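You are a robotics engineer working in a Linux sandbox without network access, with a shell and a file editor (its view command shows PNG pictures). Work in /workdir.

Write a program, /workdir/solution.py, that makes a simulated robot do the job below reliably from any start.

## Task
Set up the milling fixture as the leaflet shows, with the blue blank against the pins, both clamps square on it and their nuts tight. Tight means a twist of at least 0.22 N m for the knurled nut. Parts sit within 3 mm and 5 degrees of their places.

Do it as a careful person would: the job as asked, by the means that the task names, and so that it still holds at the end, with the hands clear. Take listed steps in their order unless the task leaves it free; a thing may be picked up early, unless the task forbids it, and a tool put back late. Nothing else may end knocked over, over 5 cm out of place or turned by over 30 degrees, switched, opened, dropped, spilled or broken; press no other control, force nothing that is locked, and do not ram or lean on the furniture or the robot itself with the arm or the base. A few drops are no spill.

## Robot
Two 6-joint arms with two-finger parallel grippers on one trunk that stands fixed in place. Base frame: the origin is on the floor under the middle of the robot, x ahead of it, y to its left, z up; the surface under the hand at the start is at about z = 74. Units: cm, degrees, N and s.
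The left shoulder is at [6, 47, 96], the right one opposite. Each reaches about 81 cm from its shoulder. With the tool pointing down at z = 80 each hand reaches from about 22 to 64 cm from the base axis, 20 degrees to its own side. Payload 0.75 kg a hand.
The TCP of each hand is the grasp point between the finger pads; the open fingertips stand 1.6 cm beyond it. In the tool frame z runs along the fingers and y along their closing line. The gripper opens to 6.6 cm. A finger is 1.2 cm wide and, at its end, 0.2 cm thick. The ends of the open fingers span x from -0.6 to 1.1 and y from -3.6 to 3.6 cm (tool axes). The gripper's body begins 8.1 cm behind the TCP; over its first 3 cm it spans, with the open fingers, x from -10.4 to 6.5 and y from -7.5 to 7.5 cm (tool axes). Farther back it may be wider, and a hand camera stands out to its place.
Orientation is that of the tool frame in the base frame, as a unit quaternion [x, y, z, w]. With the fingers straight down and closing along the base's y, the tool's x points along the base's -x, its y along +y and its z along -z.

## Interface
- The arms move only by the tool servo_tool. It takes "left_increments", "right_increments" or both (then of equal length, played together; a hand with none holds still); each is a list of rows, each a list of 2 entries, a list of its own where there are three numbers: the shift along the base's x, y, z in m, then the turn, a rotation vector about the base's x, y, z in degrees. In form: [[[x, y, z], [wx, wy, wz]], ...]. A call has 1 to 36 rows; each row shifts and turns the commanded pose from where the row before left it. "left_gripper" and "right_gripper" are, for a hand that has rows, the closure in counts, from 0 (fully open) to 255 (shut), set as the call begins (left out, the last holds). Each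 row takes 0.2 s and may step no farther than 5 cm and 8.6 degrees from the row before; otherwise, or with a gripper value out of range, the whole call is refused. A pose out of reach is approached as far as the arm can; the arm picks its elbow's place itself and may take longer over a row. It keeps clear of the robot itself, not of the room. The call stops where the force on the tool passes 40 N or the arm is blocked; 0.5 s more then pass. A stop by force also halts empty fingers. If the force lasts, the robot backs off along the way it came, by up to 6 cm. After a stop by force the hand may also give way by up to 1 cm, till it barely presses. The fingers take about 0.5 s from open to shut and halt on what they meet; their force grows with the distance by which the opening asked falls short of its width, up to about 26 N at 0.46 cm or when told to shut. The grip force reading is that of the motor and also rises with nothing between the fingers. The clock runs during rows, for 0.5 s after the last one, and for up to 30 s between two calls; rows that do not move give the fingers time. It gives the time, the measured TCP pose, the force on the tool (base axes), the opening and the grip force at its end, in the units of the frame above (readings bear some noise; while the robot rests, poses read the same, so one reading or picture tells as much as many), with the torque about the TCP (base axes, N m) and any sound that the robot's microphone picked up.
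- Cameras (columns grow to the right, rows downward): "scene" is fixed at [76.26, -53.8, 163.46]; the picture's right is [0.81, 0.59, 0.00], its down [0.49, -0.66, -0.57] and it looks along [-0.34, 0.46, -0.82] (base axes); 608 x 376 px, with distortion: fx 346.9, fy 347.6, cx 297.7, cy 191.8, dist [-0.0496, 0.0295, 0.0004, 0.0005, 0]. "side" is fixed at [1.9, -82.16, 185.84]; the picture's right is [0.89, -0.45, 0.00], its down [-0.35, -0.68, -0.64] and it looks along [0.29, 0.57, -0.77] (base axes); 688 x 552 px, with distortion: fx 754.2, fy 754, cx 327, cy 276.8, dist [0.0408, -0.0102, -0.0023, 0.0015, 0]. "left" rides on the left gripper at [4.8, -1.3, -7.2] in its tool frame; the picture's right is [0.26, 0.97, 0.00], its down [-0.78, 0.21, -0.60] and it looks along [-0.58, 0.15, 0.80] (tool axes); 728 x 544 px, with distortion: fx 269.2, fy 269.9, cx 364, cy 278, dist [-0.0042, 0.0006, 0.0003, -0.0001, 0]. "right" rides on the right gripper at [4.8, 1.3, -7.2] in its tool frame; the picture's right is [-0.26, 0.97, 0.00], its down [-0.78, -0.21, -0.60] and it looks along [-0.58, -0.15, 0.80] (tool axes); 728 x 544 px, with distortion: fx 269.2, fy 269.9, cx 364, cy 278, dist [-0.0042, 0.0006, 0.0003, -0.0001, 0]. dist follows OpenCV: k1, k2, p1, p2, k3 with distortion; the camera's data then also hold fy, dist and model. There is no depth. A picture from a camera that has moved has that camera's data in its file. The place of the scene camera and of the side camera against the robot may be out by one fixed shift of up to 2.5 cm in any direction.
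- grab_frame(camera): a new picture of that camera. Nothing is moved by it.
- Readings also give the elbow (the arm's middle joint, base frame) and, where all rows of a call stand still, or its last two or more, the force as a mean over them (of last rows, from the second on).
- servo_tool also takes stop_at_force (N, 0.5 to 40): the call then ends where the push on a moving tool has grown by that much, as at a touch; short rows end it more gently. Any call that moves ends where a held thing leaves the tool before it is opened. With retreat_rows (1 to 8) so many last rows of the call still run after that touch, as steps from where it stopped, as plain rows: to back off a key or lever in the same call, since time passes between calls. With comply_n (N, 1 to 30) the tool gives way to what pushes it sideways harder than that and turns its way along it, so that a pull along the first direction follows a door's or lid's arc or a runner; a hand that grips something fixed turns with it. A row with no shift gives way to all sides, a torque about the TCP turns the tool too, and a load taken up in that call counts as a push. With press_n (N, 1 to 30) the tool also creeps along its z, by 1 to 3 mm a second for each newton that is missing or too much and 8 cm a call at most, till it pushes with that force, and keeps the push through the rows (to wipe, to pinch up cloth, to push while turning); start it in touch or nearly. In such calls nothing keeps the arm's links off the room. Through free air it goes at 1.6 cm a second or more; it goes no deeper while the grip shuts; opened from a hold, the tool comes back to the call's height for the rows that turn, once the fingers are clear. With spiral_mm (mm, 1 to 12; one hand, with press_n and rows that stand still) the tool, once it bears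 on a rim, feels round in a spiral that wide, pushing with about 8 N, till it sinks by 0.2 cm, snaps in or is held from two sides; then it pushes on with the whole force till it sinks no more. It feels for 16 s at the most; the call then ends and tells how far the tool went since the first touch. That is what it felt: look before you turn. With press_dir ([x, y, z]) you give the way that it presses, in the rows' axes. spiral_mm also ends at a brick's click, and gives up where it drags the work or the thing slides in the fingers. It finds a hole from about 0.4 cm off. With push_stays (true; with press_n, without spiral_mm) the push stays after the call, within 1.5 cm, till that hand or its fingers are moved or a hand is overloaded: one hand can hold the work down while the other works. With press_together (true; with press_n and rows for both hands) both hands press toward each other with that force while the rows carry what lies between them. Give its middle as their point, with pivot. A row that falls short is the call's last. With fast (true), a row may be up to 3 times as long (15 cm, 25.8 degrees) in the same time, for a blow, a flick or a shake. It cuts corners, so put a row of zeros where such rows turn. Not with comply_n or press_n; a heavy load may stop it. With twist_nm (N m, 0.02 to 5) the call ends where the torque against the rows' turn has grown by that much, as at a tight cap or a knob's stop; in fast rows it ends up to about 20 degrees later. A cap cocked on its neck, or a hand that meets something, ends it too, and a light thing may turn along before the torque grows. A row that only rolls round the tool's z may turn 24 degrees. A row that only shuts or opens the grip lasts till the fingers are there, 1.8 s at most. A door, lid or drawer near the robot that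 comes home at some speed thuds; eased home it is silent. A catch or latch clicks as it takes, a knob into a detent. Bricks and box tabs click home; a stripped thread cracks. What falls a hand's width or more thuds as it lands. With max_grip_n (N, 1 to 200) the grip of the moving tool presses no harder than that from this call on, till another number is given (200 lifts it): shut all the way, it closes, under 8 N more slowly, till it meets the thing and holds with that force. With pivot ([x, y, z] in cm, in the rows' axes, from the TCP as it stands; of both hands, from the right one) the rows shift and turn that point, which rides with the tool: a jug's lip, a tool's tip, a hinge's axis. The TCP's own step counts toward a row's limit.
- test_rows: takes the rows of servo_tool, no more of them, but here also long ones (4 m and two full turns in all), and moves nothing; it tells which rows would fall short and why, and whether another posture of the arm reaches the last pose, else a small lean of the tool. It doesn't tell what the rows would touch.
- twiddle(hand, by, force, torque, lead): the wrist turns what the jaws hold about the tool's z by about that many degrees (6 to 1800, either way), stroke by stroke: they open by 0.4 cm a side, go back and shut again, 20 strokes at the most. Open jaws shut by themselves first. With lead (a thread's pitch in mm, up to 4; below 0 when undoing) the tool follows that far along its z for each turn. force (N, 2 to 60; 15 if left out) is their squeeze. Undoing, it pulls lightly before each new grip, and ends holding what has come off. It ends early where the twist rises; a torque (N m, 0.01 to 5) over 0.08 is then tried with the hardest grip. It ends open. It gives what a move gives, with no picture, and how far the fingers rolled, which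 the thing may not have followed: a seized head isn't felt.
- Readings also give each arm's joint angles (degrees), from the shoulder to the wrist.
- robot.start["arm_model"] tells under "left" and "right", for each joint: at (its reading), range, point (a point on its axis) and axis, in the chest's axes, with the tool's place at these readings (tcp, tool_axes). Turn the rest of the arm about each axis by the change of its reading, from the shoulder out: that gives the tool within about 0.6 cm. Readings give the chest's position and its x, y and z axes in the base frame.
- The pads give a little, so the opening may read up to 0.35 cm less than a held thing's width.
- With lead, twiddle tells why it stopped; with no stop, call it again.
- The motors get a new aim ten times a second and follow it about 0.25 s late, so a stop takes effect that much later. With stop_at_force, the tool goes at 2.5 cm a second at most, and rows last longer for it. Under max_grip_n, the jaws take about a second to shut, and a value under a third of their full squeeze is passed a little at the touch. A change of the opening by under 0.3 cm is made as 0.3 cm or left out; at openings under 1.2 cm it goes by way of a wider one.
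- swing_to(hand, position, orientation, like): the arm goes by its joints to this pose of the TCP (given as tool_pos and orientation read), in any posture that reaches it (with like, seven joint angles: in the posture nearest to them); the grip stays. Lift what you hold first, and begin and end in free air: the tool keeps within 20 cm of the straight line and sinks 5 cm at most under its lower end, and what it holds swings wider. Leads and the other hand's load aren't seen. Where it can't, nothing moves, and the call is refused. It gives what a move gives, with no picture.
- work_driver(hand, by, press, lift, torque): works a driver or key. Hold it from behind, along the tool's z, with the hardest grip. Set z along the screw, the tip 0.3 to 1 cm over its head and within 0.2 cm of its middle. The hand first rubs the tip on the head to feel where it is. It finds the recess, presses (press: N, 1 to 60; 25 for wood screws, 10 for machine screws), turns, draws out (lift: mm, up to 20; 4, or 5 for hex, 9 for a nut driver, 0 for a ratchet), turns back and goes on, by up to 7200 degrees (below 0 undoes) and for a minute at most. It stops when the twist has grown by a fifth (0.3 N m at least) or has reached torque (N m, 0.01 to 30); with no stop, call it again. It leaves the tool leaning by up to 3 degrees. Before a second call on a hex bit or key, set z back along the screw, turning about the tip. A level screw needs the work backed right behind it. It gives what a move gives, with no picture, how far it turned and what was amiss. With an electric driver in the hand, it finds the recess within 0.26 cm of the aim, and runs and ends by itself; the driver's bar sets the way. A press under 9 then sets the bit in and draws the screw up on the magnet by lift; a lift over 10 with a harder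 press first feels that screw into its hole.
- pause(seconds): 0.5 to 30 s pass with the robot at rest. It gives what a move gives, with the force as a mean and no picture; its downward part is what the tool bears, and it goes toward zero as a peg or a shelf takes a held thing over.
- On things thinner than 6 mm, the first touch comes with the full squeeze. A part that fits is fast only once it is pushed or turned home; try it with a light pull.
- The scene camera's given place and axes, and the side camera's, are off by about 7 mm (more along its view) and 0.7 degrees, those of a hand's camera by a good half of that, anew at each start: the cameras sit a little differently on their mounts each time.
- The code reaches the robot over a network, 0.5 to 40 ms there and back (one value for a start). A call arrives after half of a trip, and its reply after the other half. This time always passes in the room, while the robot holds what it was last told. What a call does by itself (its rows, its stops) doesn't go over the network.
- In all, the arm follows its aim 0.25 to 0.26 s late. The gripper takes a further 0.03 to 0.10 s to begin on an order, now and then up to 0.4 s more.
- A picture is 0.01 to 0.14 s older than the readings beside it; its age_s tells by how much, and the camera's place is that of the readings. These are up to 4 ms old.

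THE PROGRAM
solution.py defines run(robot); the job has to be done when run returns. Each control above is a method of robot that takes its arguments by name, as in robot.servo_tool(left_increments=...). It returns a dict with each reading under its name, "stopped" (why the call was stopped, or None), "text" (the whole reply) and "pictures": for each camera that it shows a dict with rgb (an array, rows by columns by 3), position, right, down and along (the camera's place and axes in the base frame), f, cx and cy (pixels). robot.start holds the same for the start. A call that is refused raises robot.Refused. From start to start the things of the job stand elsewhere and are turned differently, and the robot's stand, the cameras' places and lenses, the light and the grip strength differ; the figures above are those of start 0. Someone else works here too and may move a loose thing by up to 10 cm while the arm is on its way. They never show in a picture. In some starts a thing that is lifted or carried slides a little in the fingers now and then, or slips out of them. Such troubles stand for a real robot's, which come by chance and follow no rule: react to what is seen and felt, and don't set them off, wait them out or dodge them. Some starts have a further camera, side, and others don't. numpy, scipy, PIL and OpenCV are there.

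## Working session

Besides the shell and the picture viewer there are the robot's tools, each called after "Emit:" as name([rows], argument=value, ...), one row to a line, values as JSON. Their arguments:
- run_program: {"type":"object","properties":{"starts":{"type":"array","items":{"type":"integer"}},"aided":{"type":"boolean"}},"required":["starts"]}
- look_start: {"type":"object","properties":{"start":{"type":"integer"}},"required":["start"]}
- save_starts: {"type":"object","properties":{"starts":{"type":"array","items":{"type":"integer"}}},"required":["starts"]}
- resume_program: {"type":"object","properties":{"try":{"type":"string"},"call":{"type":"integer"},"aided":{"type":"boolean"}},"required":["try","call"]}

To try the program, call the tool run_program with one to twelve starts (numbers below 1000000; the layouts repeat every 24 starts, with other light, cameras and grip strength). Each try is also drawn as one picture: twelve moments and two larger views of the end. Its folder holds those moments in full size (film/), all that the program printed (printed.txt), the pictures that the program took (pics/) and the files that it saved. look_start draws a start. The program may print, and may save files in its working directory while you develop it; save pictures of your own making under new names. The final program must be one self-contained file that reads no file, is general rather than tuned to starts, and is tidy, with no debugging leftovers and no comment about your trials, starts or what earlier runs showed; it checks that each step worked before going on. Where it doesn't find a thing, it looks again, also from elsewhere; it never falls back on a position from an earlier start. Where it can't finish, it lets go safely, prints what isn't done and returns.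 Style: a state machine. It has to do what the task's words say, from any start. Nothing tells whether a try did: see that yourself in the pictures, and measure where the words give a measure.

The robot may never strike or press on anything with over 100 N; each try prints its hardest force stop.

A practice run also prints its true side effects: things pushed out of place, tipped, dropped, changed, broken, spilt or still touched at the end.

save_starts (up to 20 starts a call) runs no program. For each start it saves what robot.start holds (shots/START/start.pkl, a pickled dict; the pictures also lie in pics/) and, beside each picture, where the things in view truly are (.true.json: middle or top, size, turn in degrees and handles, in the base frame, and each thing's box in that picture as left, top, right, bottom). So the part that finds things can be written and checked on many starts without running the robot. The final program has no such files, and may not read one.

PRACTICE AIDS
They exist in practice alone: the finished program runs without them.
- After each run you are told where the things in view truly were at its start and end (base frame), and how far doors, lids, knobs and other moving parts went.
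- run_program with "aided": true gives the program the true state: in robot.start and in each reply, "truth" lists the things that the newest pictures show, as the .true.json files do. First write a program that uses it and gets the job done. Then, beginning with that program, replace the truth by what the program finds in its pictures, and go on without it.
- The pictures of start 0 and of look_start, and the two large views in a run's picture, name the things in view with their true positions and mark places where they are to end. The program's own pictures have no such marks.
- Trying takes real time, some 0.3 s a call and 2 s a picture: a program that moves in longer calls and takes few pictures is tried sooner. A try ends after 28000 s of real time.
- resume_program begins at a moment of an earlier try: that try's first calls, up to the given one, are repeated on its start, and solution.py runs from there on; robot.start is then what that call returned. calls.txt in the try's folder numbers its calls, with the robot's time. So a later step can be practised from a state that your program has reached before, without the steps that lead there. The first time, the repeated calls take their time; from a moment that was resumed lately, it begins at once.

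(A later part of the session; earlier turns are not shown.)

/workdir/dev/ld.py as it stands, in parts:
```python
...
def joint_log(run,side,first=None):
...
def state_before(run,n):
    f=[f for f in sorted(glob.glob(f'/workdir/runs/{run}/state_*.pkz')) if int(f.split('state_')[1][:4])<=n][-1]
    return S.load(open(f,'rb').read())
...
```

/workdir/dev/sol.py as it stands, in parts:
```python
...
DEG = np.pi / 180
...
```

View /workdir/runs/046_start88/film.png

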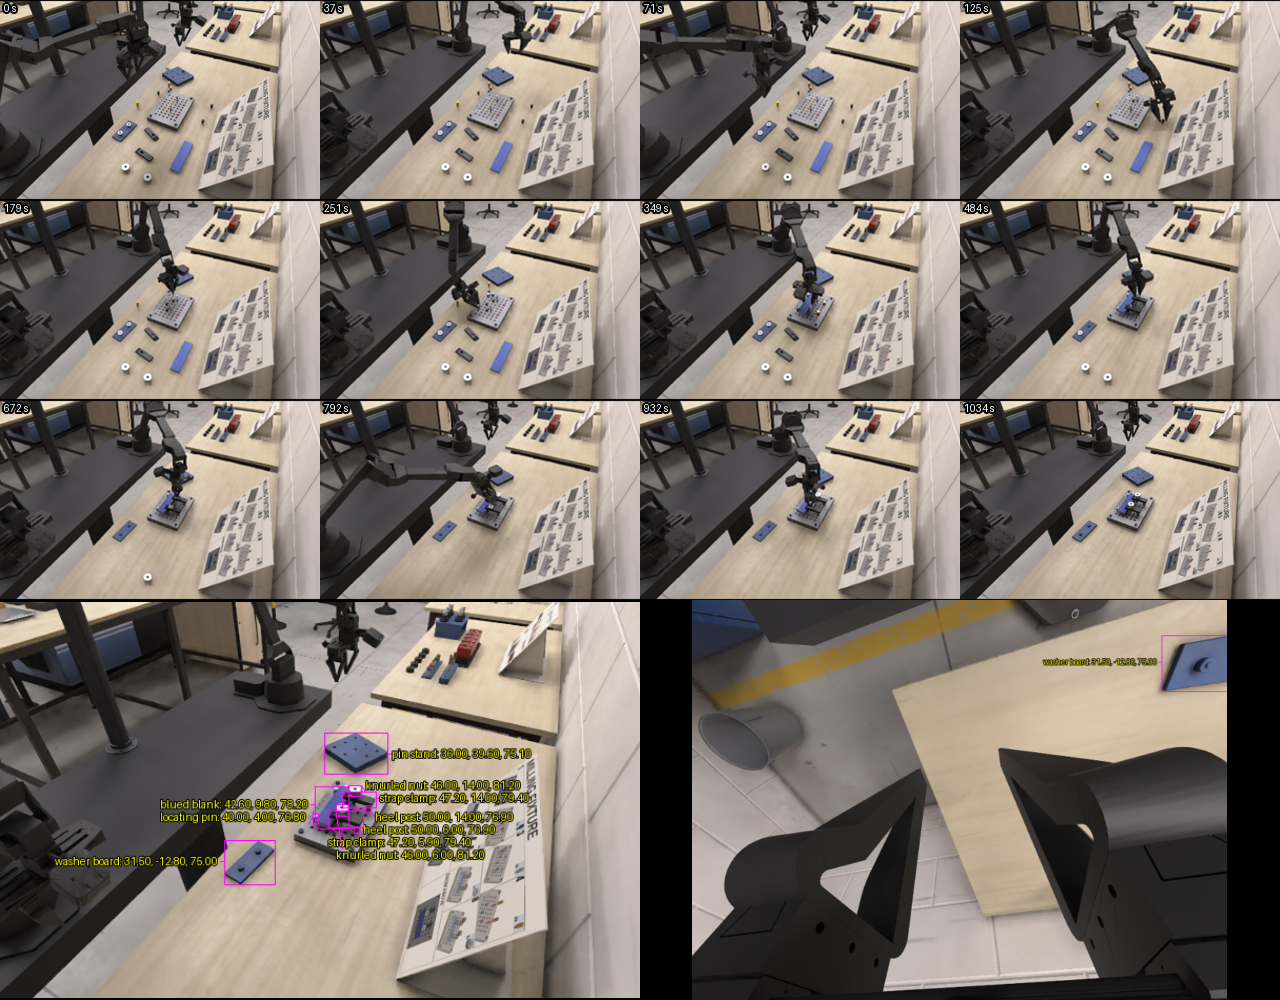

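```bash
cd /workdir; for r in 046_start84 046_start89; do echo "## $r"; awk -F'[][ ]' '$2>=58 && $2<=76' runs/$r/log.txt | cut -c1-260; sed -n 58,72p runs/$r/calls.txt | cut -c1-160; ls runs/$r/film; done; echo; awk -F'[][ ]' '$2>=100 && $2<=135' runs/046_start80/log.txt | cut -c1-200
```

```text
## 046_start84
[66 86] survey -> CHOOSE [45.77  9.74 76.41] [('leaflet', 81.2, 4.6, 87.3), ('stand', 45.0, 35.4, 75.1), ('board', 36.2, -19.7, 74.9), ('blank', 63.0, -18.9, 74.6), ('clamp', 44.3, -6.7, 74.6), ('clamp', 51.0, -18.7, 74.6), ('nut', 35.2, -29.7, 74.8), ('nut', 
[66 86] ===== 0 button [66.01 24.37 75.41] left cost 1.3 open 2.8/2.5 pick [65.9  24.37 77.4 ] h-0 l25 drop [44.68 13.75 78.7 ] h-0 l25  cpu 0
[68 104]  see PICK button 0.04 [-2.1 -4.2 -1.3] 0.0 trim [0. 0. 0.]
[68 104] pick -> SEARCH
[74 113] search -> CHOOSE [45.77  9.74 76.41] [('button', 34.0, 49.4, 75.4), ('button', 65.6, 28.3, 75.4), ('button', 57.9, 20.2, 74.7)]
[74 113] ===== 0 button [65.59 28.27 75.38] left cost 1.1 open 2.8/2.5 pick [65.63 28.26 77.33] h-15 l18 drop [44.83 13.73 78.66] h-30 l18  cpu 0
[76 117]  see PICK button 0.75 [-0.9  0.6  1.3] 0.0 trim [0. 0. 0.]
58 78.2 s grab_frame
59 80.1 s servo_tool
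60 80.4 s grab_frame
61 82.5 s servo_tool
62 82.8 s grab_frame
63 84.7 s servo_tool
64 85.0 s grab_frame
65 86.3 s servo_tool
66 86.6 s grab_frame
67 104.4 s servo_tool
68 104.6 s grab_frame
69 107.4 s servo_tool
70 107.7 s grab_frame
71 109.8 s servo_tool
72 110.0 s grab_frame
00_0s.png
01_35s.png
02_71s.png
03_126s.png
04_188s.png
05_270s.png
06_370s.png
07_516s.png
08_711s.png
09_836s.png
10_987s.png
11_1118s.png
## 046_start89
[64 86] survey -> CHOOSE [49.94  4.72 76.43] [('leaflet', 85.1, 5.6, 87.3), ('stand', 49.3, 31.7, 75.0), ('board', 36.7, -18.2, 74.8), ('blank', 63.3, -23.2, 74.7), ('clamp', 61.5, -6.6, 74.7), ('clamp', 51.0, -18.3, 74.6), ('nut', 38.0, -34.0, 74.9), ('nut', 
[64 86] ===== 0 button [60.78 11.36 75.34] left cost 1.5 open 2.8/2.5 pick [60.56 11.42 77.33] h-15 l30 drop [48.77  8.8  78.73] h-16 l30  cpu 0
[66 104]  see PICK button 0.03 [-6.6 -1.7 -0.7] 0.0 trim [0. 0. 0.]
[66 104] pick -> SEARCH
[72 114] search -> CHOOSE [49.94  4.72 76.43] [('button', 60.5, 16.3, 75.4), ('button', 66.7, 17.8, 75.4), ('button', 64.5, 16.0, 74.7)]
[72 114] ===== 0 button [60.54 16.3  75.42] left cost 1.3 open 2.8/2.5 pick [60.58 16.29 77.37] h-15 l18 drop [49.02  8.72 78.69] h-31 l18  cpu 0
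[74 118]  see PICK button 0.71 [-0.3  0.1  0.7] 0.0 trim [0. 0. 0.]
58 79.9 s grab_frame
59 82.0 s servo_tool
60 82.3 s grab_frame
61 84.2 s servo_tool
62 84.5 s grab_frame
63 85.8 s servo_tool
64 86.0 s grab_frame
65 104.1 s servo_tool
66 104.4 s grab_frame
67 107.2 s servo_tool
68 107.5 s grab_frame
69 109.9 s servo_tool
70 110.1 s grab_frame
71 113.5 s servo_tool
72 113.8 s grab_frame
00_0s.png
01_35s.png
02_73s.png
03_126s.png
04_179s.png
05_264s.png
06_404s.png
07_566s.png
08_740s.png
09_866s.png
10_1016s.png
11_1133s.png

[100 148]  brought [-0.7  0.4  0.7] [0.1 0.2 0. ] F [ 2.8 -4.2 -1.8]
[100 148]  entered [-0.7  0.4  4.2] [0.1 0.2 0. ] F [ 2.8 -4.2 -1.8]
[103 150]  see PLACED1 button 0.58 [-0.1  0.   1.1] 0.0
[103 150] ===== 2 button [31.86 44.94 75.34] left cost 1.4 open 2.8/2.5 pick [31.86 44.9  77.29] h-90 l18 drop [43.62  6.37 78.61] h-30 l18  cpu 0
[105 156]  see PICK button 0.06 [ 8.1 -1.8  1.1] 0.0 trim [0. 0. 0.]
[105 156] pick -> SEARCH
[111 168] search -> CHOOSE [44.56 10.39 76.35] [('button', 33.4, 54.7, 74.7)]
[111 168] ===== 2 button [33.37 54.72 74.66] left cost 4.7 open 2.8/2.5 pick [33.09 52.86 75.31] h-98 l-40 drop [42.96  6.21 78.54] h15 l50  cpu 0
[113 173]  see PICK button 0.63 [-0.1  1.3 -1.5] -0.1 trim [0. 0. 0.]
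[117 178]  took [ 3.2 -0.2 -1.3] w 1.26
[120 186]  held 0.73 [ 1.2  0.1 -2.1] [ 0.  -0.3 -0. ] trim [ 0.1 -0.5  0. ] w 1.22 
[121 187]  aligned [ 0.6  0.4 -1.3] [ 0.1 -0.  -0. ] F [-2.7  3.8  2.2]
[122 189]  brought [ 0.2 -0.1 -1.3] [ 0.3  0.1 -0. ] F [-1.8  3.9  1.1]
[123 189]  held 0.53 [-0.2  0.1  0.3] [ 0.  -0.1 -0. ] trim [ 0.1 -0.6 -0.2] w 1.22 
[123 189]  entered [0.6 0.  7. ] [ 0.3 -0.   0. ] F [-1.8  3.9  1.1]
[126 192]  see PLACED1 button 0.61 [ 0.1 -0.1  0.2] 0.0
[126 192] ===== 3 pin [44.84 26.35 75.84] left cost 0.3 open 2.8/2.5 pick [44.88 26.36 77.59] h15 l18 drop [41.55 18.37 78.91] h0 l18  cpu 0
[128 196]  see PICK pin 0.54 [-0.3 -0.4  1.2] 0.0 trim [0. 0. 0.]
[131 200]  took [-1.5 -1.8  0. ] w 1.22
[134 204]  held 0.61 [-0.1  0.1 -0.5] [ 0.2 -0.6 -0. ] trim [-0.1 -0.4 -0.2] w 1.22 
```

```bash
cd /workdir; awk -F'[][ ]' '$2>=220 && $2<=345' runs/046_start83/log.txt | cut -c1-200; echo; awk -F'[][ ]' '$2>=463 && $2<=520' runs/046_start87/log.txt | cut -c1-200
```

```text
[222 312]  see PLACED1 post 0.70 [-0.  -0.   0.2] 0.0
[222 312] ===== 8 blank [ 66.28 -29.25  74.62] right cost 1.9 open 5.2/4.9 pick [ 66.18 -29.38  76.06] h52 l25 drop [47.55 -0.29 79.68] h90 l25  cpu 0
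[224 318]  see PICK blank 0.95 [-0.   1.2  0.1] 0.1 trim [0. 0. 0.]
[227 322]  took [-0.7  0.1 -0.9] w 3.74
[230 327]  held 0.82 [-0.4  0.2 -0.4] [0.1 0.2 0. ] trim [ 0.   0.1 -0.2] w 3.74 
[233 330]  aligned [-1.4  0.7  1.8] [ 0.2 -0.   0. ] F [-0.1  0.  -0.8]
[234 332]  brought [1.7 2.9 5.5] [ 0.7 -0.6 -0.2] F [-0.6  0.1 -0.3]
[237 334]  brought [0.2 0.7 0.9] [-0.  -0.1  0.1] F [0.4 0.3 0.6]
[238 335]  pushed [-1.3  0.1 -0.2] [-0.2  0.2 -0. ] want [-3.   -0.01 -1.  ] F [ 7.9  5.8 -1.7]
[239 337]  pushed [-1.3 -0.4  0.2] [ 0.2  0.2 -0.2] want [-3.02  5.99 -2.  ] F [-1.3 -7.1  1.6]
[245 344]  see PLACED1 blank 0.92 [-1.1 -1.9  0. ] -0.1
[251 354]  see PLACED3 blank 0.80 [-0.9 -1.4  0. ] -0.1
[251 354] !!! TROUBLE check the blank does not sit in its place
[251 354] PRINT check: the blank does not sit in its place
[253 356] recover -> CHOOSE
[253 356] ===== 8 blank [47.46 -0.27 78.24] left cost 1.2 open 5.2/4.9 pick [47.46 -0.11 79.68] h-90 l25 drop [47.55  0.03 79.68] h-90 l25  cpu 0
[256 364]  see PICK blank 0.89 [ 0.1 -0.  -0.4] 0.1 trim [ 0.2  0.  -0.4]
[260 369]  took [-2.2  1.6 -3. ] w 3.74
[263 372]  held 0.91 [-0.1 -0.6  0.4] [ 0.   0.3 -0.2] trim [ 0.4 -0.1 -0.9] w 3.74 
[265 374]  aligned [ 1.2 -3.8  1.5] [-0.5 -0.4 -0.1] F [-5.2  6.8 -0.8]
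[266 375]  brought [ 1.2 -3.2  0.6] [-0.6 -0.4  0.3] F [ 0.4 -1.7 -0.2]
[268 377]  brought [ 0.3  0.4 -0.4] [0.1 0.  0. ] F [-6.2  6.6  7.2]
[269 378]  pushed [-1.4 -1.2 -1.3] [-0.  -0.1  0. ] want [-3.   -0.01 -1.  ] F [ 4.2 -2.2 -2.2]
[270 380]  pushed [-1.9  0.9 -0.9] [ 0.2 -0.3 -0.1] want [-3.02  5.99 -2.  ] F [  9.9 -11.8  -1.9]
[276 388]  see PLACED1 blank 0.88 [-0.9  1.   0. ] 0.0
[276 388] ===== 9 clamp [ 59.69 -16.27  74.64] right cost 4.9 open 3.8/3.8 pick [ 59.73 -16.27  76.08] h-3 l25 drop [34.02  9.04 76.08] h68 l25 RELAY cpu 1
[279 397]  see PICK clamp 0.85 [ 0.5 -0.4 -0.3] -0.1 trim [0. 0. 0.]
[281 400]  took [-0.5  0.1  0.4] w 2.33
[284 406]  held 0.81 [-0.5  0.1  0.3] [ 0.  -0.1 -0.1] trim [0. 0. 0.] w 2.33 
[287 409]  aligned [-0.3 -1.  -2.6] [-0.4  0.1 -0.1] F [ 1.8  4.1 -4.1]
[288 411]  brought [0.2 0.2 2.5] [ 0.1 -0.1  0.1] F [-1.8 -3.7  3.8]
[291 414]  see CHECK clamp 0.87 [ 0.2 -0.2 -1. ] 0.2 trim [0. 0. 0.]
[291 414] ===== 9 clamp [34.02  8.98 74.54] left cost 0.6 open 3.8/3.5 pick [34.03  9.02 75.98] h68 l25 drop [52.17  4.09 80.88] h0 l25  cpu 0
[294 425]  see PICK clamp 0.80 [-0.4 -0.8  0.7] -0.1 trim [0. 0. 0.]
[296 428]  took [ 0.5 -1.4 -0.8] w 2.37
[299 433]  held 0.76 [-0.8 -0.5  0.8] [-0.   0.  -0.2] trim [ 0.3  0.3 -0.2] w 2.37 
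[302 436]  aligned [ 1.4 -0.2  2.4] [ 0.1 -0.1  0.1] F [ 5.6 -7.1 -1.6]
[303 438]  brought [ 0.6  0.8 -1.1] [ 0.1 -0.1  0.2] F [-1.5  0.6  0.8]
[304 438]  held 0.73 [ 0. -0. -0.] [ 0. -0.  0.] trim [ 0.  -0.  -0.2] w 2.37 
[304 438]  entered [ 0.2  0.5 18.4] [ 0.1 -0.1  0.2] F [-1.5  0.6  0.8]
[305 439]  brought [-0.7  0.2 -0. ] [-0.  -0.3  0.1] F [-0.4 -0.7 -0.1]
[306 440]  brought [-1.1  0.1  0.6] [ 0.2 -0.1 -0.4] F [-6.3  7.2  1.3]
[309 442]  see PLACED1 clamp 0.73 [-1.9  0.4  0. ] -0.4
[315 452]  see PLACED3 clamp 0.60 [-1.9  0.   0. ] -0.3
[315 452] !!! TROUBLE check the clamp does not sit in its place
[315 452] PRINT check: the clamp does not sit in its place
[317 454] recover -> CHOOSE
[317 454] ===== 9 clamp [51.94  4.09 79.44] left cost 0.8 open 3.8/3.5 pick [51.61  4.09 80.86] h-0 l40 drop [51.8   4.09 80.86] h0 l40  cpu 0
[319 459]  see PICK clamp 0.77 [ 0.5  0.4 -0.6] -0.1 trim [-0.   0.3 -0.1]
[321 462]  took [1.3 0.4 0.7] w 2.37
[324 465]  held 0.64 [-0.9 -0.3 -0.4] [-0.2 -0.2 -0.2] trim [ 0.2  0.1 -0.1] w 2.37 
[325 467]  aligned [-0.4 -0.6 -0.5] [-0.   0.1  0.1] F [ 0. -1.  0.]
[326 468]  brought [-0.5 -0.2 -1. ] [-0.  -0.   0.1] F [ 0.5 -0.7  0.9]
[327 468]  held 0.75 [ 0.1 -0.2  0.1] [0.3 0.3 0.2] trim [-0.3  0.4  0.3] w 2.37 
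[327 468]  entered [-1.1 -0.  18.9] [-0.2  0.2 -0.3] F [ 0.5 -0.7  0.9]
[328 470]  brought [0.2 0.1 0.5] [0.  0.1 0.1] F [-3.3  5.5  1.2]
[329 471]  brought [0.4 0.  1.3] [ 0.1 -0.  -0.2] F [-0.2  1.6  4.8]
[332 473]  see PLACED1 clamp 0.74 [0.  0.4 0. ] -0.3
[332 473] ===== 10 clamp [ 48.87 -18.39  74.65] right cost 0.5 open 3.8/3.5 pick [ 48.91 -18.39  76.09] h-3 l25 drop [52.2  -3.91 80.88] h0 l25  cpu 0
[335 482]  see PICK clamp 0.87 [ 0.5  0.1 -0.8] 0.2 trim [0. 0. 0.]
[337 485]  took [-0.6 -1.1  0.6] w 2.33
[340 490]  held 0.70 [-0.8  0.1 -0.1] [ 0.1 -0.3  0.1] trim [-0.5 -0.2 -0.1] w 2.33 
[341 491]  aligned [-0.5  0.5  0.3] [0.1 0.1 0. ] F [-2.3 -2.8 -0.5]
[342 492]  brought [ 0.3 -1.  -0. ] [-0.1 -0.   0. ] F [ 0.1  1.8 -0.1]
[343 492]  held 0.73 [0.1 0.  0. ] [-0.   0.1  0. ] trim [ 0.  -0.3 -0.3] w 2.33 
[343 492]  entered [ 0.8 -1.1 19.3] [-0.1  0.1  0. ] F [ 0.1  1.8 -0.1]
[344 494]  brought [ 0.9 -1.   0.1] [-0.1  0.1 -0.2] F [ 0.4 -0.4  0.1]
[345 495]  brought [ 1.2 -0.9  0.5] [-0.1 -0.2 -0.1] F [1.  1.3 4.4]

[463 689]  see PLACED1 nut 0.57 [-0.1 -0.  -0.5] 0.0
[463 689] ===== 14 nut [ 53.8  -36.3   74.73] right cost 0.0 open 4.4/4.1 pick [ 54.16 -36.2   75.93] h15 l0 drop [46.13 -8.64 82.91] h45 l0  cpu 0
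[465 693]  see PICK nut 0.59 [ 0.3 -0.1  0.9] 0.0 trim [0. 0. 0.]
[469 698]  took [-2.6  0.5 -2.7] w 2.89
[472 703]  held 0.51 [ 0.4 -0.  -1.2] [ 0.   0.4 -0. ] trim [ 0.1  0.1 -0.3] w 2.89 
[475 706]  aligned [2.5 2.9 4.2] [-0.2  0.1  0. ] F [ 5.4  5.6 -1.3]
[476 708]  brought [ 5.   4.8 13.8] [ 0.6 -0.6 -0. ] F [3.2 3.5 0.3]
[477 708]  held 0.56 [ 0.2  0.  -0.4] [0.1 0.6 0. ] trim [-0.1  0.1 -0.4] w 2.89 
[479 709]  held 0.61 [-0.1 -0.   0.1] [ 0.1 -0.1 -0. ] trim [ 0.  -0.  -0.5] w 2.89 
[482 712]  aligned [2.7 1.5 2.6] [-0.1  0.   0. ] F [ 7.2  6.9 -1.3]
[483 714]  brought [3.8 2.2 5.3] [-0.2  0.1  0. ] F [2.7 2.5 8.2]
[484 714]  held 0.49 [ 0.   0.  -0.2] [-0.   0.3  0. ] trim [-0.2  0.  -0.1] w 2.89 
[486 715]  held 0.61 [-0.  -0.   0.3] [ 0.1  0.5 -0. ] trim [-0.1  0.3 -0.5] w 2.89 
[489 719]  aligned [3.4 2.9 5. ] [-0.1  0.   0. ] F [ 6.   6.5 -1.5]
[490 720]  brought [ 3.6  3.7 10.3] [ 0.5 -0.4  0. ] F [0.8 0.4 0.1]
[491 720]  held 0.49 [ 0.1 -0.  -0.1] [ 0.1  0.1 -0. ] trim [ 0.1 -0.1 -0.3] w 2.89 
[493 722]  held 0.65 [-0.1  0.   0.1] [ 0.  -0.1  0. ] trim [-0.1 -0.2 -0.7] w 2.89 
[496 725]  aligned [2.5 2.  4.2] [-0. -0.  0.] F [ 7.   7.2 -2. ]
[497 727]  brought [3.9 2.7 5.1] [-0.1  0.1 -0. ] F [3.6 3.9 8.4]
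[498 727]  held 0.51 [ 0.2  0.  -0.4] [0.  0.4 0. ] trim [-0.2  0.4 -0.1] w 2.89 
[499 728] !!! TROUBLE place the nut did not go in
[499 728] PRINT place: the nut did not go in
[502 730]  held 0.67 [-0.2 -0.   0.3] [ 0.1  0.3 -0. ] trim [-0.2 -0.  -0.1] w 2.89 
[502 730] recover -> PLACE
[504 732]  held 0.65 [-0.   0.  -0.1] [-0.  -0.4  0. ] trim [ 0.  -0.1 -0.6] w 2.89 
[505 733]  aligned [-0.  -0.5 -0.3] [-0.2  0.1  0. ] F [-5.3 -4.6 -0.1]
[506 734]  brought [ 0.2 -0.   4.2] [-0.1  0.1 -0. ] F [ 0.3 -0.8  9. ]
[507 734]  held 0.61 [ 0.1  0.1 -0.2] [-0.   0.3  0. ] trim [ 0.1 -0.1 -0.4] w 2.85 
[507 734]  entered [ 0.1 -0.1  8.1] [-0.3  0.3  0. ] F [ 0.3 -0.8  9. ]
[508 737]  turn right 60>0 at 0 height 0.81 0.02 2.85 [-0.4  0.4] 
[511 739]  see PLACED1 nut 0.48 [-0.1  0.1  8. ] 0.0
[516 750]  see PLACED1 nut 0.70 [ 0.1 -0.1  7.6] 0.0
[520 762]  turn right 194>-106 at -106 height 0.76 0.08 2.89 [1.4 0.1] 
```

```bash
cd /workdir; cat src/10_arm.py
```

```text
# ---------------------------------------------------------------- arms

UPPER_ARM, FOREARM, HAND = np.array([5.957, 0, 30.007]), 30.0, 19.98
ELBOW_STRAIGHT = np.arctan2(UPPER_ARM[0], UPPER_ARM[2])
JOINT_LOW = np.array([-170, -95, 30, -120, 12, -165]) * DEG
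JOINT_HIGH = np.array([170, 66, 165, 120, 120, 165]) * DEG
SOFTNESS = np.array([0.35, 0.17, 0.29, 1.0, 0.6, 1.0]) * DEG / 100  # how far each joint gives, per N cm
FULL_OPENING, FINGERTIP = 6.6, np.array([0.38, 0, 1.3])


def chain(shoulder, q):
    """The tool's pose, and a point on and the direction of each joint's axis."""
    base = rot_z(q[0])
    upper = base @ rot_y(q[1])
    fore = upper @ rot_y(q[2])
    rolled = fore @ rot_z(q[3])
    tool = rolled @ rot_y(q[4]) @ rot_z(q[5])
    elbow = shoulder + upper @ UPPER_ARM
    wrist = elbow + fore[:, 2] * FOREARM
    points = np.array([shoulder, shoulder, elbow, wrist, wrist, wrist])
    axes = np.array([UP, base[:, 1], base[:, 1], fore[:, 2], rolled[:, 1], tool[:, 2]])
    return frame(wrist + tool[:, 2] * HAND, tool), points, axes


def jacobian(shoulder, q):
    tool, points, axes = chain(shoulder, q)
    return np.vstack([np.cross(axes, tool[:3, 3] - points).T, axes.T])


def joints_at(shoulder, pose):
    """The elbow-up joint angles for a tool pose, or None where it is out of reach."""
    wrist = pose[:3, 3] - pose[:3, 2] * HAND - shoulder
    upper = np.linalg.norm(UPPER_ARM)
    cos = (wrist @ wrist - upper ** 2 - FOREARM ** 2) / (2 * upper * FOREARM)
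    if abs(cos) > 1:
        return None
    bend, swing = np.arccos(cos), np.arctan2(wrist[1], wrist[0])
    lift = np.arctan2(np.hypot(*wrist[:2]), wrist[2]) - np.arctan2(FOREARM * np.sin(bend), upper + FOREARM * cos)
    m = (rot_z(swing) @ rot_y(lift + bend)).T @ pose[:3, :3]
    return np.array([swing, lift - ELBOW_STRAIGHT, bend + ELBOW_STRAIGHT, np.arctan2(m[1, 2], m[0, 2]),
                     np.arccos(np.clip(m[2, 2], -1, 1)), np.arctan2(m[2, 1], -m[2, 0])])


class Arm:
    """One arm, steered by its joints. It learns how far each soft joint stays behind its command."""

    def __init__(self, link, side):
        self.link, self.side = link, side
        start = link.reading
        model, picture = start["arm_model"][side], start["pictures"][side]
        chest = np.array(start["chest position"])
        self.shoulder = np.round(chest + model["point"][1], 1)
        tool = from_axes(chest + model["tcp"], model["tool_axes"])
        tool[:3, 3] = start[side + "_tool_pos"]
        self.nominal_mount = inverse(tool) @ camera_pose(picture)
        self.mount = self.nominal_mount.copy()
        self.offsets, self.footing, self.trim = np.zeros(6), np.eye(4), np.zeros(3)
        self.wood = None
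        self.aim = tool
        self.in_step = False
        self.load = 0.0
        self.failed = []
        # Per joint, the lag by its own weight, by friction, by friction under weight, and per kg carried.
        self.lag = np.array([[0, 0.3, 0, 0], [-1.28, 0.18, 0.58, -0.9], [-0.6, 0.3, 0.15, -1.0],
                             [-0.9, 0.15, 0, -2], [-0.6, 0.1, 0, -2], [0, 0.3, 0, 0]]) * DEG
        self.lag_doubt = np.array([np.diag(np.square([0.12, 0.07, 0.07, 0.5]) * DEG ** 2)] * 6)
        self.q = None
        self.update()

    # ----- readings

    def update(self):
        """Merge the rounded readings into one set of joint angles."""
        reading, side = self.link.reading, self.side
        mirror = -1 if side == "left" else 1
        read = np.array(reading[side + "_joint angles"])[[0, 1, 3, 4, 5, 6]] * [mirror, 1, 1, mirror, 1, mirror] * DEG
        tool = from_quaternion(reading[side + "_tool_pos"], reading[side + "_orientation"])
        weight = 1 / np.r_[[0.008] * 3, [0.04 * DEG] * 3]
        design = np.vstack([jacobian(self.shoulder, read) * weight[:, None], np.eye(6) / (0.03 * DEG)])
        miss = np.r_[twist(chain(self.shoulder, read)[0], tool) * weight, np.zeros(6)]
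        self.q = read + np.linalg.lstsq(design, miss, rcond=None)[0]
        self.width = reading[side + "_width"]
        self.torque = reading[side + "_ft_torque"][2]

    def pose_at(self, q):
        return shifted(self.footing @ chain(self.shoulder, q + self.offsets)[0], self.trim)

    @property
    def pose(self):
        return self.pose_at(self.q)

    def solve(self, pose, slack=0.0):
        """The joint readings that put the tool truly at a pose, or None."""
        q = joints_at(self.shoulder, inverse(self.footing) @ shifted(pose, -self.trim))
        if q is None:
            return None
        q = q - self.offsets
        return q if np.all((q > JOINT_LOW - slack) & (q < JOINT_HIGH + slack)) else None

    def need(self, pose, slack=6 * DEG):
        q = self.solve(pose, slack)
        if q is None:
            raise Trouble(f"a pose is out of the {self.side} arm's reach")
        return q

    def bearing(self, position):
        return np.arctan2(position[1] - self.shoulder[1], position[0] - self.shoulder[0])

    # ----- the lag of the joints

    def levers(self, q, sense):
        tool, points, axes = chain(self.shoulder, q)
        masses = np.array([points[2], points[3], tool[:3, 3] - 11 * tool[:3, 2], tool[:3, 3]])
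        lever = -np.cross(axes[None], masses[:, None] - points[None])[..., 2]
        lever[0, 2:] = lever[1, 3:] = 0
        own = np.array([0.9, 0.6, 1.0, 0]) @ lever / [1, 100, 55, 12, 12, 12]
        carried = self.load * lever[3] / [1, 55, 35, 20, 20, 20]
        return np.stack([own, sense, sense * np.abs(own + 0.7 * carried), carried], axis=1)

    def lag_at(self, q, sense):
        return (self.levers(q, sense) * self.lag).sum(axis=1)

    def learn_lag(self, sense, slid):
        seen = joints_at(self.shoulder, self.aim) - self.q
        for j, x in enumerate(self.levers(self.q, sense)):
            if slid[j]:
                spread = self.lag_doubt[j] @ x
                gain = spread / (x @ spread + (0.25 * DEG) ** 2)
                self.lag[j] += gain * np.clip(seen[j] - x @ self.lag[j], -0.8 * DEG, 0.8 * DEG)
                self.lag_doubt[j] -= np.outer(gain, spread)

    # ----- commands

    def servo(self, rows, **options):
        return self.link.call("servo_tool", **{self.side + "_increments": rows}, **options)

    def send(self, commands, rest=0, **options):
        """Play commanded joint angles as rows."""
        rows = []
        for q in commands:
            pose = chain(self.shoulder, q)[0]
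            step = twist(self.aim, pose)
            count = int(max(np.linalg.norm(step[:3]) / 4.9, np.linalg.norm(step[3:]) / (8.5 * DEG))) + 1
            rows += [[list(step[:3] / count / 100), list(step[3:] / count / DEG)]] * count
            self.aim = pose
        rows += [[[0, 0, 0], [0, 0, 0]]] * rest
        for first in range(0, len(rows), 36):
            reply = self.servo(rows[first:first + 36], **options)
            reason = reply["stopped"] or next((text for name, text in reply.items() if "out of reach" in name), None)
            if reason:
                self.in_step = False
                raise Stopped(reason)

    def get_in_step(self):
        """Give the arm an absolute command, so that the commanded pose is known again."""
        self.aim = chain(self.shoulder, self.q + self.lag_at(self.q, np.zeros(6)))[0]
        self.link.call("swing_to", hand=self.side, position=list(self.aim[:3, 3]), orientation=to_quaternion(self.aim),
                       like=list(self.link.reading[self.side + "_joint angles"]))
        self.in_step = True

    def follow(self, path, free=True, **options):
        """Go through joint readings, one a row, each commanded ahead by the lag."""
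        if not self.in_step:
            self.get_in_step()
        start, commands, last, sense = self.q, [], self.q, np.zeros(6)
        for q in path:
            moves = np.abs(q - last) > 0.06 * DEG
            sense, last = np.where(moves, np.sign(q - last), sense), np.where(moves, q, last)
            commands.append(q + self.lag_at(q, sense))
        self.send(commands, **options)
        if free:
            self.learn_lag(sense, (self.q - start) * sense > 0.5 * DEG)

    def way(self, start, pose, pace, straight):
        """Joint readings, one a row, that lead from others to a pose: straight for the tool, or even in the joints."""
        first, goal = self.pose_at(start), self.need(pose)
        step = twist(first, pose)
        turn = max(np.linalg.norm(step[3:]), np.abs(goal - start).max())
        rows = max(np.linalg.norm(step[:3]) / pace, turn / (min(pace, 4) * 2 * DEG))
        count = int(rows) + (2 if rows > 0.6 else 1) + (rows > 3)
        speeds = np.minimum(np.minimum(np.arange(1, count + 1) * 0.55, np.arange(count, 0, -1) * 0.35), 1)
        fractions = np.cumsum(speeds) / speeds.sum()
        if straight:
            return [self.need(twisted(first, step * fraction), 15 * DEG) for fraction in fractions]
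        return [start + (goal - start) * fraction for fraction in fractions]

    def swing(self, pose, pace=4.0, **options):
        self.follow(self.way(self.q, pose, pace, False), **options)

    def line(self, pose, pace=1.5, **options):
        self.follow(self.way(self.q, pose, pace, True), **options)

    def raised(self, pose, height, back=0.0):
        """A pose lifted to a height, and drawn toward the shoulder by at least so much or until it is in reach."""
        inward = unit((self.shoulder - pose[:3, 3]) * [1, 1, 0])
        for more in np.arange(0, 12, 0.5):
            result = shifted(pose, max(0, height - pose[2, 3]) * UP + (back + more) * inward)
            if self.solve(result, 3 * DEG) is not None:
                return result
        return shifted(pose, max(0, height - pose[2, 3]) * UP)

    def push(self, pose, force):
        """Go to a pose at which something stops the tool, and on by as much as the joints give under a force."""
        q = self.need(pose)
        self.line(self.pose_at(q + SOFTNESS * (force @ jacobian(self.shoulder, q)[:3])), 0.5, free=False)

    def settle(self, pose, within, tries=2):
        """Aim anew until the fingertips are within so much of their place along each base axis."""
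        for _ in range(tries):
            if np.all(np.abs(carry(pose, FINGERTIP) - carry(self.pose, FINGERTIP)) < within):
                break
            self.follow([self.need(pose)], free=False)

    def opened(self, opening):
        """The option that sets the fingers as a call begins."""
        return {self.side + "_gripper": round(float(np.clip(255 * (1 - opening / FULL_OPENING), 0, 255)))}

    def grip(self, opening):
        self.send([], rest=1, **self.opened(opening))

    def press(self, force, stroke=None, **options):
        """Let the robot push the tool down, then on along a stroke; the commanded pose is then no longer known."""
        rows = [[[0, 0, 0], [0, 0, 0]]] * 2
        if stroke is not None:
            count = int(np.linalg.norm(stroke) / 0.6) + 1
            rows = rows * 3 + [[list(stroke / count / 100), [0, 0, 0]]] * count
        self.in_step = False
        self.servo(rows, press_n=force, press_dir=[0, 0, -1], **options)

    # ----- the hand's camera

    def adjust(self, errors):
        """Take on the errors of the joints' readings, of the camera's mount and of the shoulder's place."""
        self.offsets, self.mount = errors[:6], twisted(self.nominal_mount, errors[6:12])
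        self.footing = moved(np.eye(4), np.r_[errors[12:], 0], self.shoulder)

    def true_camera(self, nominal):
        return self.pose_at(joints_at(self.shoulder, nominal @ inverse(self.nominal_mount))) @ self.mount

    def look(self):
        time.sleep(0.25)
        view = View(self.link.picture(self.side))
        view.arm, view.opening = self, self.width
        return self.place(view)

    def place(self, view):
        """Give a picture the pose that the best known errors imply."""
        view.pose = self.true_camera(view.nominal)
        view.tool = view.pose @ inverse(self.mount)
        view.fingers = fingers_at(view.tool, view.opening)
        return view


class Link:
    """Passes calls to the robot and keeps both arms' readings fresh."""

    def __init__(self, robot):
        self.robot, self.reading = robot, robot.start
        self.arms = {side: Arm(self, side) for side in ("left", "right")}

    def call(self, name, **arguments):
        try:
            self.reading = getattr(self.robot, name)(**arguments)
        except self.robot.Refused as refusal:
            raise Trouble(f"{name} was refused: {refusal}") from refusal
        for arm in self.arms.values():
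            arm.update()
        return self.reading

    def picture(self, camera):
        return self.robot.grab_frame(camera=camera)["pictures"][camera]
```

```bash
cd /workdir/dev; python3 - <<'E'
from ld import *
rows=joint_log('046_start87','right')
for n,k,qa,q,f in rows:
    if 469<=n<=507: print(n,k,'q',q.round(1),'aim-q',(qa-q).round(2),f)
E
```

```text
Traceback (most recent call last):
  File "<stdin>", line 2, in <module>
  File "/workdir/dev/ld.py", line 23, in joint_log
    if side+'_increments' in kw: rows.append((n,len(kw[side+'_increments']),joints_at(a.shoulder,a.aim)/DEG,a.q/DEG,a.force))
                                                                                                                    ^^^^^^^
AttributeError: 'Arm' object has no attribute 'force'
```

```bash
cd /workdir/dev; sed -i "s/a.q\/DEG,a.force))/a.q\/DEG,np.array(r[side+'_force'])))/" ld.py; python3 - <<'E'
from ld import *
rows=joint_log('046_start87','right')
for n,k,qa,q,f in rows:
    if 469<=n<=507: print(n,k,'q',q.round(2),'aim-q',(qa-q).round(2),f)
job=state_before('046_start87',465); print(job.arms[1].lag/DEG)
E
```

```text
469 1 q [12.2  44.17 80.7   0.92 55.58  0.73] aim-q [-0.37 -2.33  1.12  0.28 -1.35 -0.45] [2.6 0.8 0.3]
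470 4 q [12.2  41.09 78.81  0.71 60.51  0.7 ] aim-q [-0.01 -2.55  0.44  0.22 -0.87  0.02] [ 0.  -0.4 -3.2]
471 16 q [43.2  50.09 50.59  1.02 80.    1.8 ] aim-q [ 0.22 -1.75  2.43  0.15 -1.95  0.07] [1.8 0.3 0.6]
473 4 q [43.2  49.97 51.57  1.08 78.57  1.79] aim-q [-0.05 -3.45  2.61  0.16 -2.11 -0.37] [ 5.7  6.  -1.5]
474 1 q [43.2  49.94 51.59  1.08 78.56  1.79] aim-q [-0.05 -3.42  2.62  0.04 -2.12 -0.37] [ 6.1  5.3 -2. ]
475 1 q [43.2  49.93 51.6   1.07 78.57  1.79] aim-q [-0.05 -3.41  2.62  0.04 -2.13 -0.37] [ 5.4  5.6 -1.3]
476 6 q [43.16 49.89 52.4   1.08 76.77  1.8 ] aim-q [ 0.   -2.48  2.75  0.03 -2.16 -0.07] [3.2 3.5 0.3]
478 1 q [43.18 50.02 50.38  1.09 78.03  1.82] aim-q [-0.02 -1.6   1.42  0.01 -1.55 -0.02] [-5.7 -4.6  0.2]
480 4 q [43.04 49.59 52.5   1.18 77.5   1.63] aim-q [-0.19 -3.45  2.47  0.22 -1.9  -0.25] [ 6.8  6.4 -2.1]
481 1 q [43.04 49.39 52.92  1.16 77.21  1.63] aim-q [ 0.31 -3.26  2.09  0.24 -1.62  0.06] [ 6.3  6.5 -2. ]
482 1 q [43.05 49.26 53.18  1.17 77.08  1.63] aim-q [ 0.05 -3.13  1.83  0.23 -1.49  0.05] [ 7.2  6.9 -1.3]
483 6 q [43.02 50.35 53.21  1.21 76.02  1.61] aim-q [ 0.08 -1.53  2.72  0.2  -2.26  0.03] [2.7 2.5 8.2]
485 1 q [43.   50.33 49.58  1.32 79.1   1.62] aim-q [ 0.02 -2.87  1.93 -0.09 -1.85 -0.01] [-0.8 -1.7 -0.7]
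487 7 q [43.02 48.72 53.91  1.2  76.3   1.61] aim-q [ 0.02 -3.4   2.66  0.17 -2.28 -0.  ] [ 6.9  6.7 -2. ]
488 1 q [43.01 48.59 53.98  1.31 76.08  1.6 ] aim-q [ 0.02 -3.41  2.62  0.18 -2.08  0.01] [ 6.4  7.2 -1.2]
489 1 q [43.02 48.59 53.98  1.31 76.07  1.6 ] aim-q [ 0.02 -3.41  2.63  0.06 -2.07  0.01] [ 6.   6.5 -1.5]
490 6 q [43.03 48.6  55.58  1.43 73.78  1.62] aim-q [ 0.01 -1.54  1.93 -0.05 -1.61 -0.03] [0.8 0.4 0.1]
492 1 q [43.   48.56 52.78  1.29 75.98  1.6 ] aim-q [ 0.03 -2.68  1.45  0.16 -1.62  0.02] [-2.6 -2.1 -1.6]
494 4 q [43.   48.51 54.21  1.42 75.89  1.62] aim-q [ 0.02 -3.25  2.2   0.18 -1.77 -0.06] [ 6.7  6.1 -1.5]
495 1 q [43.01 48.32 54.63  1.42 75.62  1.62] aim-q [ 0.02 -3.06  1.81  0.06 -1.5  -0.36] [ 7.3  6.3 -1.9]
496 1 q [43.01 48.31 54.63  1.42 75.62  1.62] aim-q [ 0.02 -3.05  1.81  0.06 -1.5  -0.36] [ 7.   7.2 -2. ]
497 6 q [42.97 49.67 54.51  1.43 74.52  1.61] aim-q [ 0.06 -1.58  2.83  0.06 -2.23 -0.01] [3.6 3.9 8.4]
499 1 q [43.   49.6  52.19  1.42 76.86  1.63] aim-q [-0.03 -2.94  0.66  0.02 -1.13 -0.01] [ 0.2  0.  -2.8]
501 4 q [42.97 48.32 47.88  1.4  82.09  1.63] aim-q [-0.01 -2.78 -0.38 -0.   -0.29  0.02] [ 0.5  0.6 -3.2]
503 5 q [ 43.    46.72  57.81   2.23  73.39 -13.99] aim-q [-0.05 -0.43 -0.51  0.08  0.25 -0.32] [-0.6  0.3  1.2]
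505 1 q [ 43.01  47.66  56.8    1.92  74.19 -13.88] aim-q [-0.   -0.76 -0.92  0.01 -0.11  0.27] [-5.3 -4.6 -0.1]
506 4 q [ 43.    48.3   57.37   2.04  72.87 -13.86] aim-q [ 0.02 -0.46  0.5   0.14 -1.02 -0.39] [ 0.3 -0.8  9. ]
[[ 0.    0.24  0.    0.  ]
 [-1.23  0.2   0.59 -1.26]
 [-0.75  0.31  0.17 -0.77]
 [-0.87  0.13 -0.02 -1.76]
 [-0.6   0.15  0.01 -1.85]
 [-0.    0.31 -0.    0.  ]]
```

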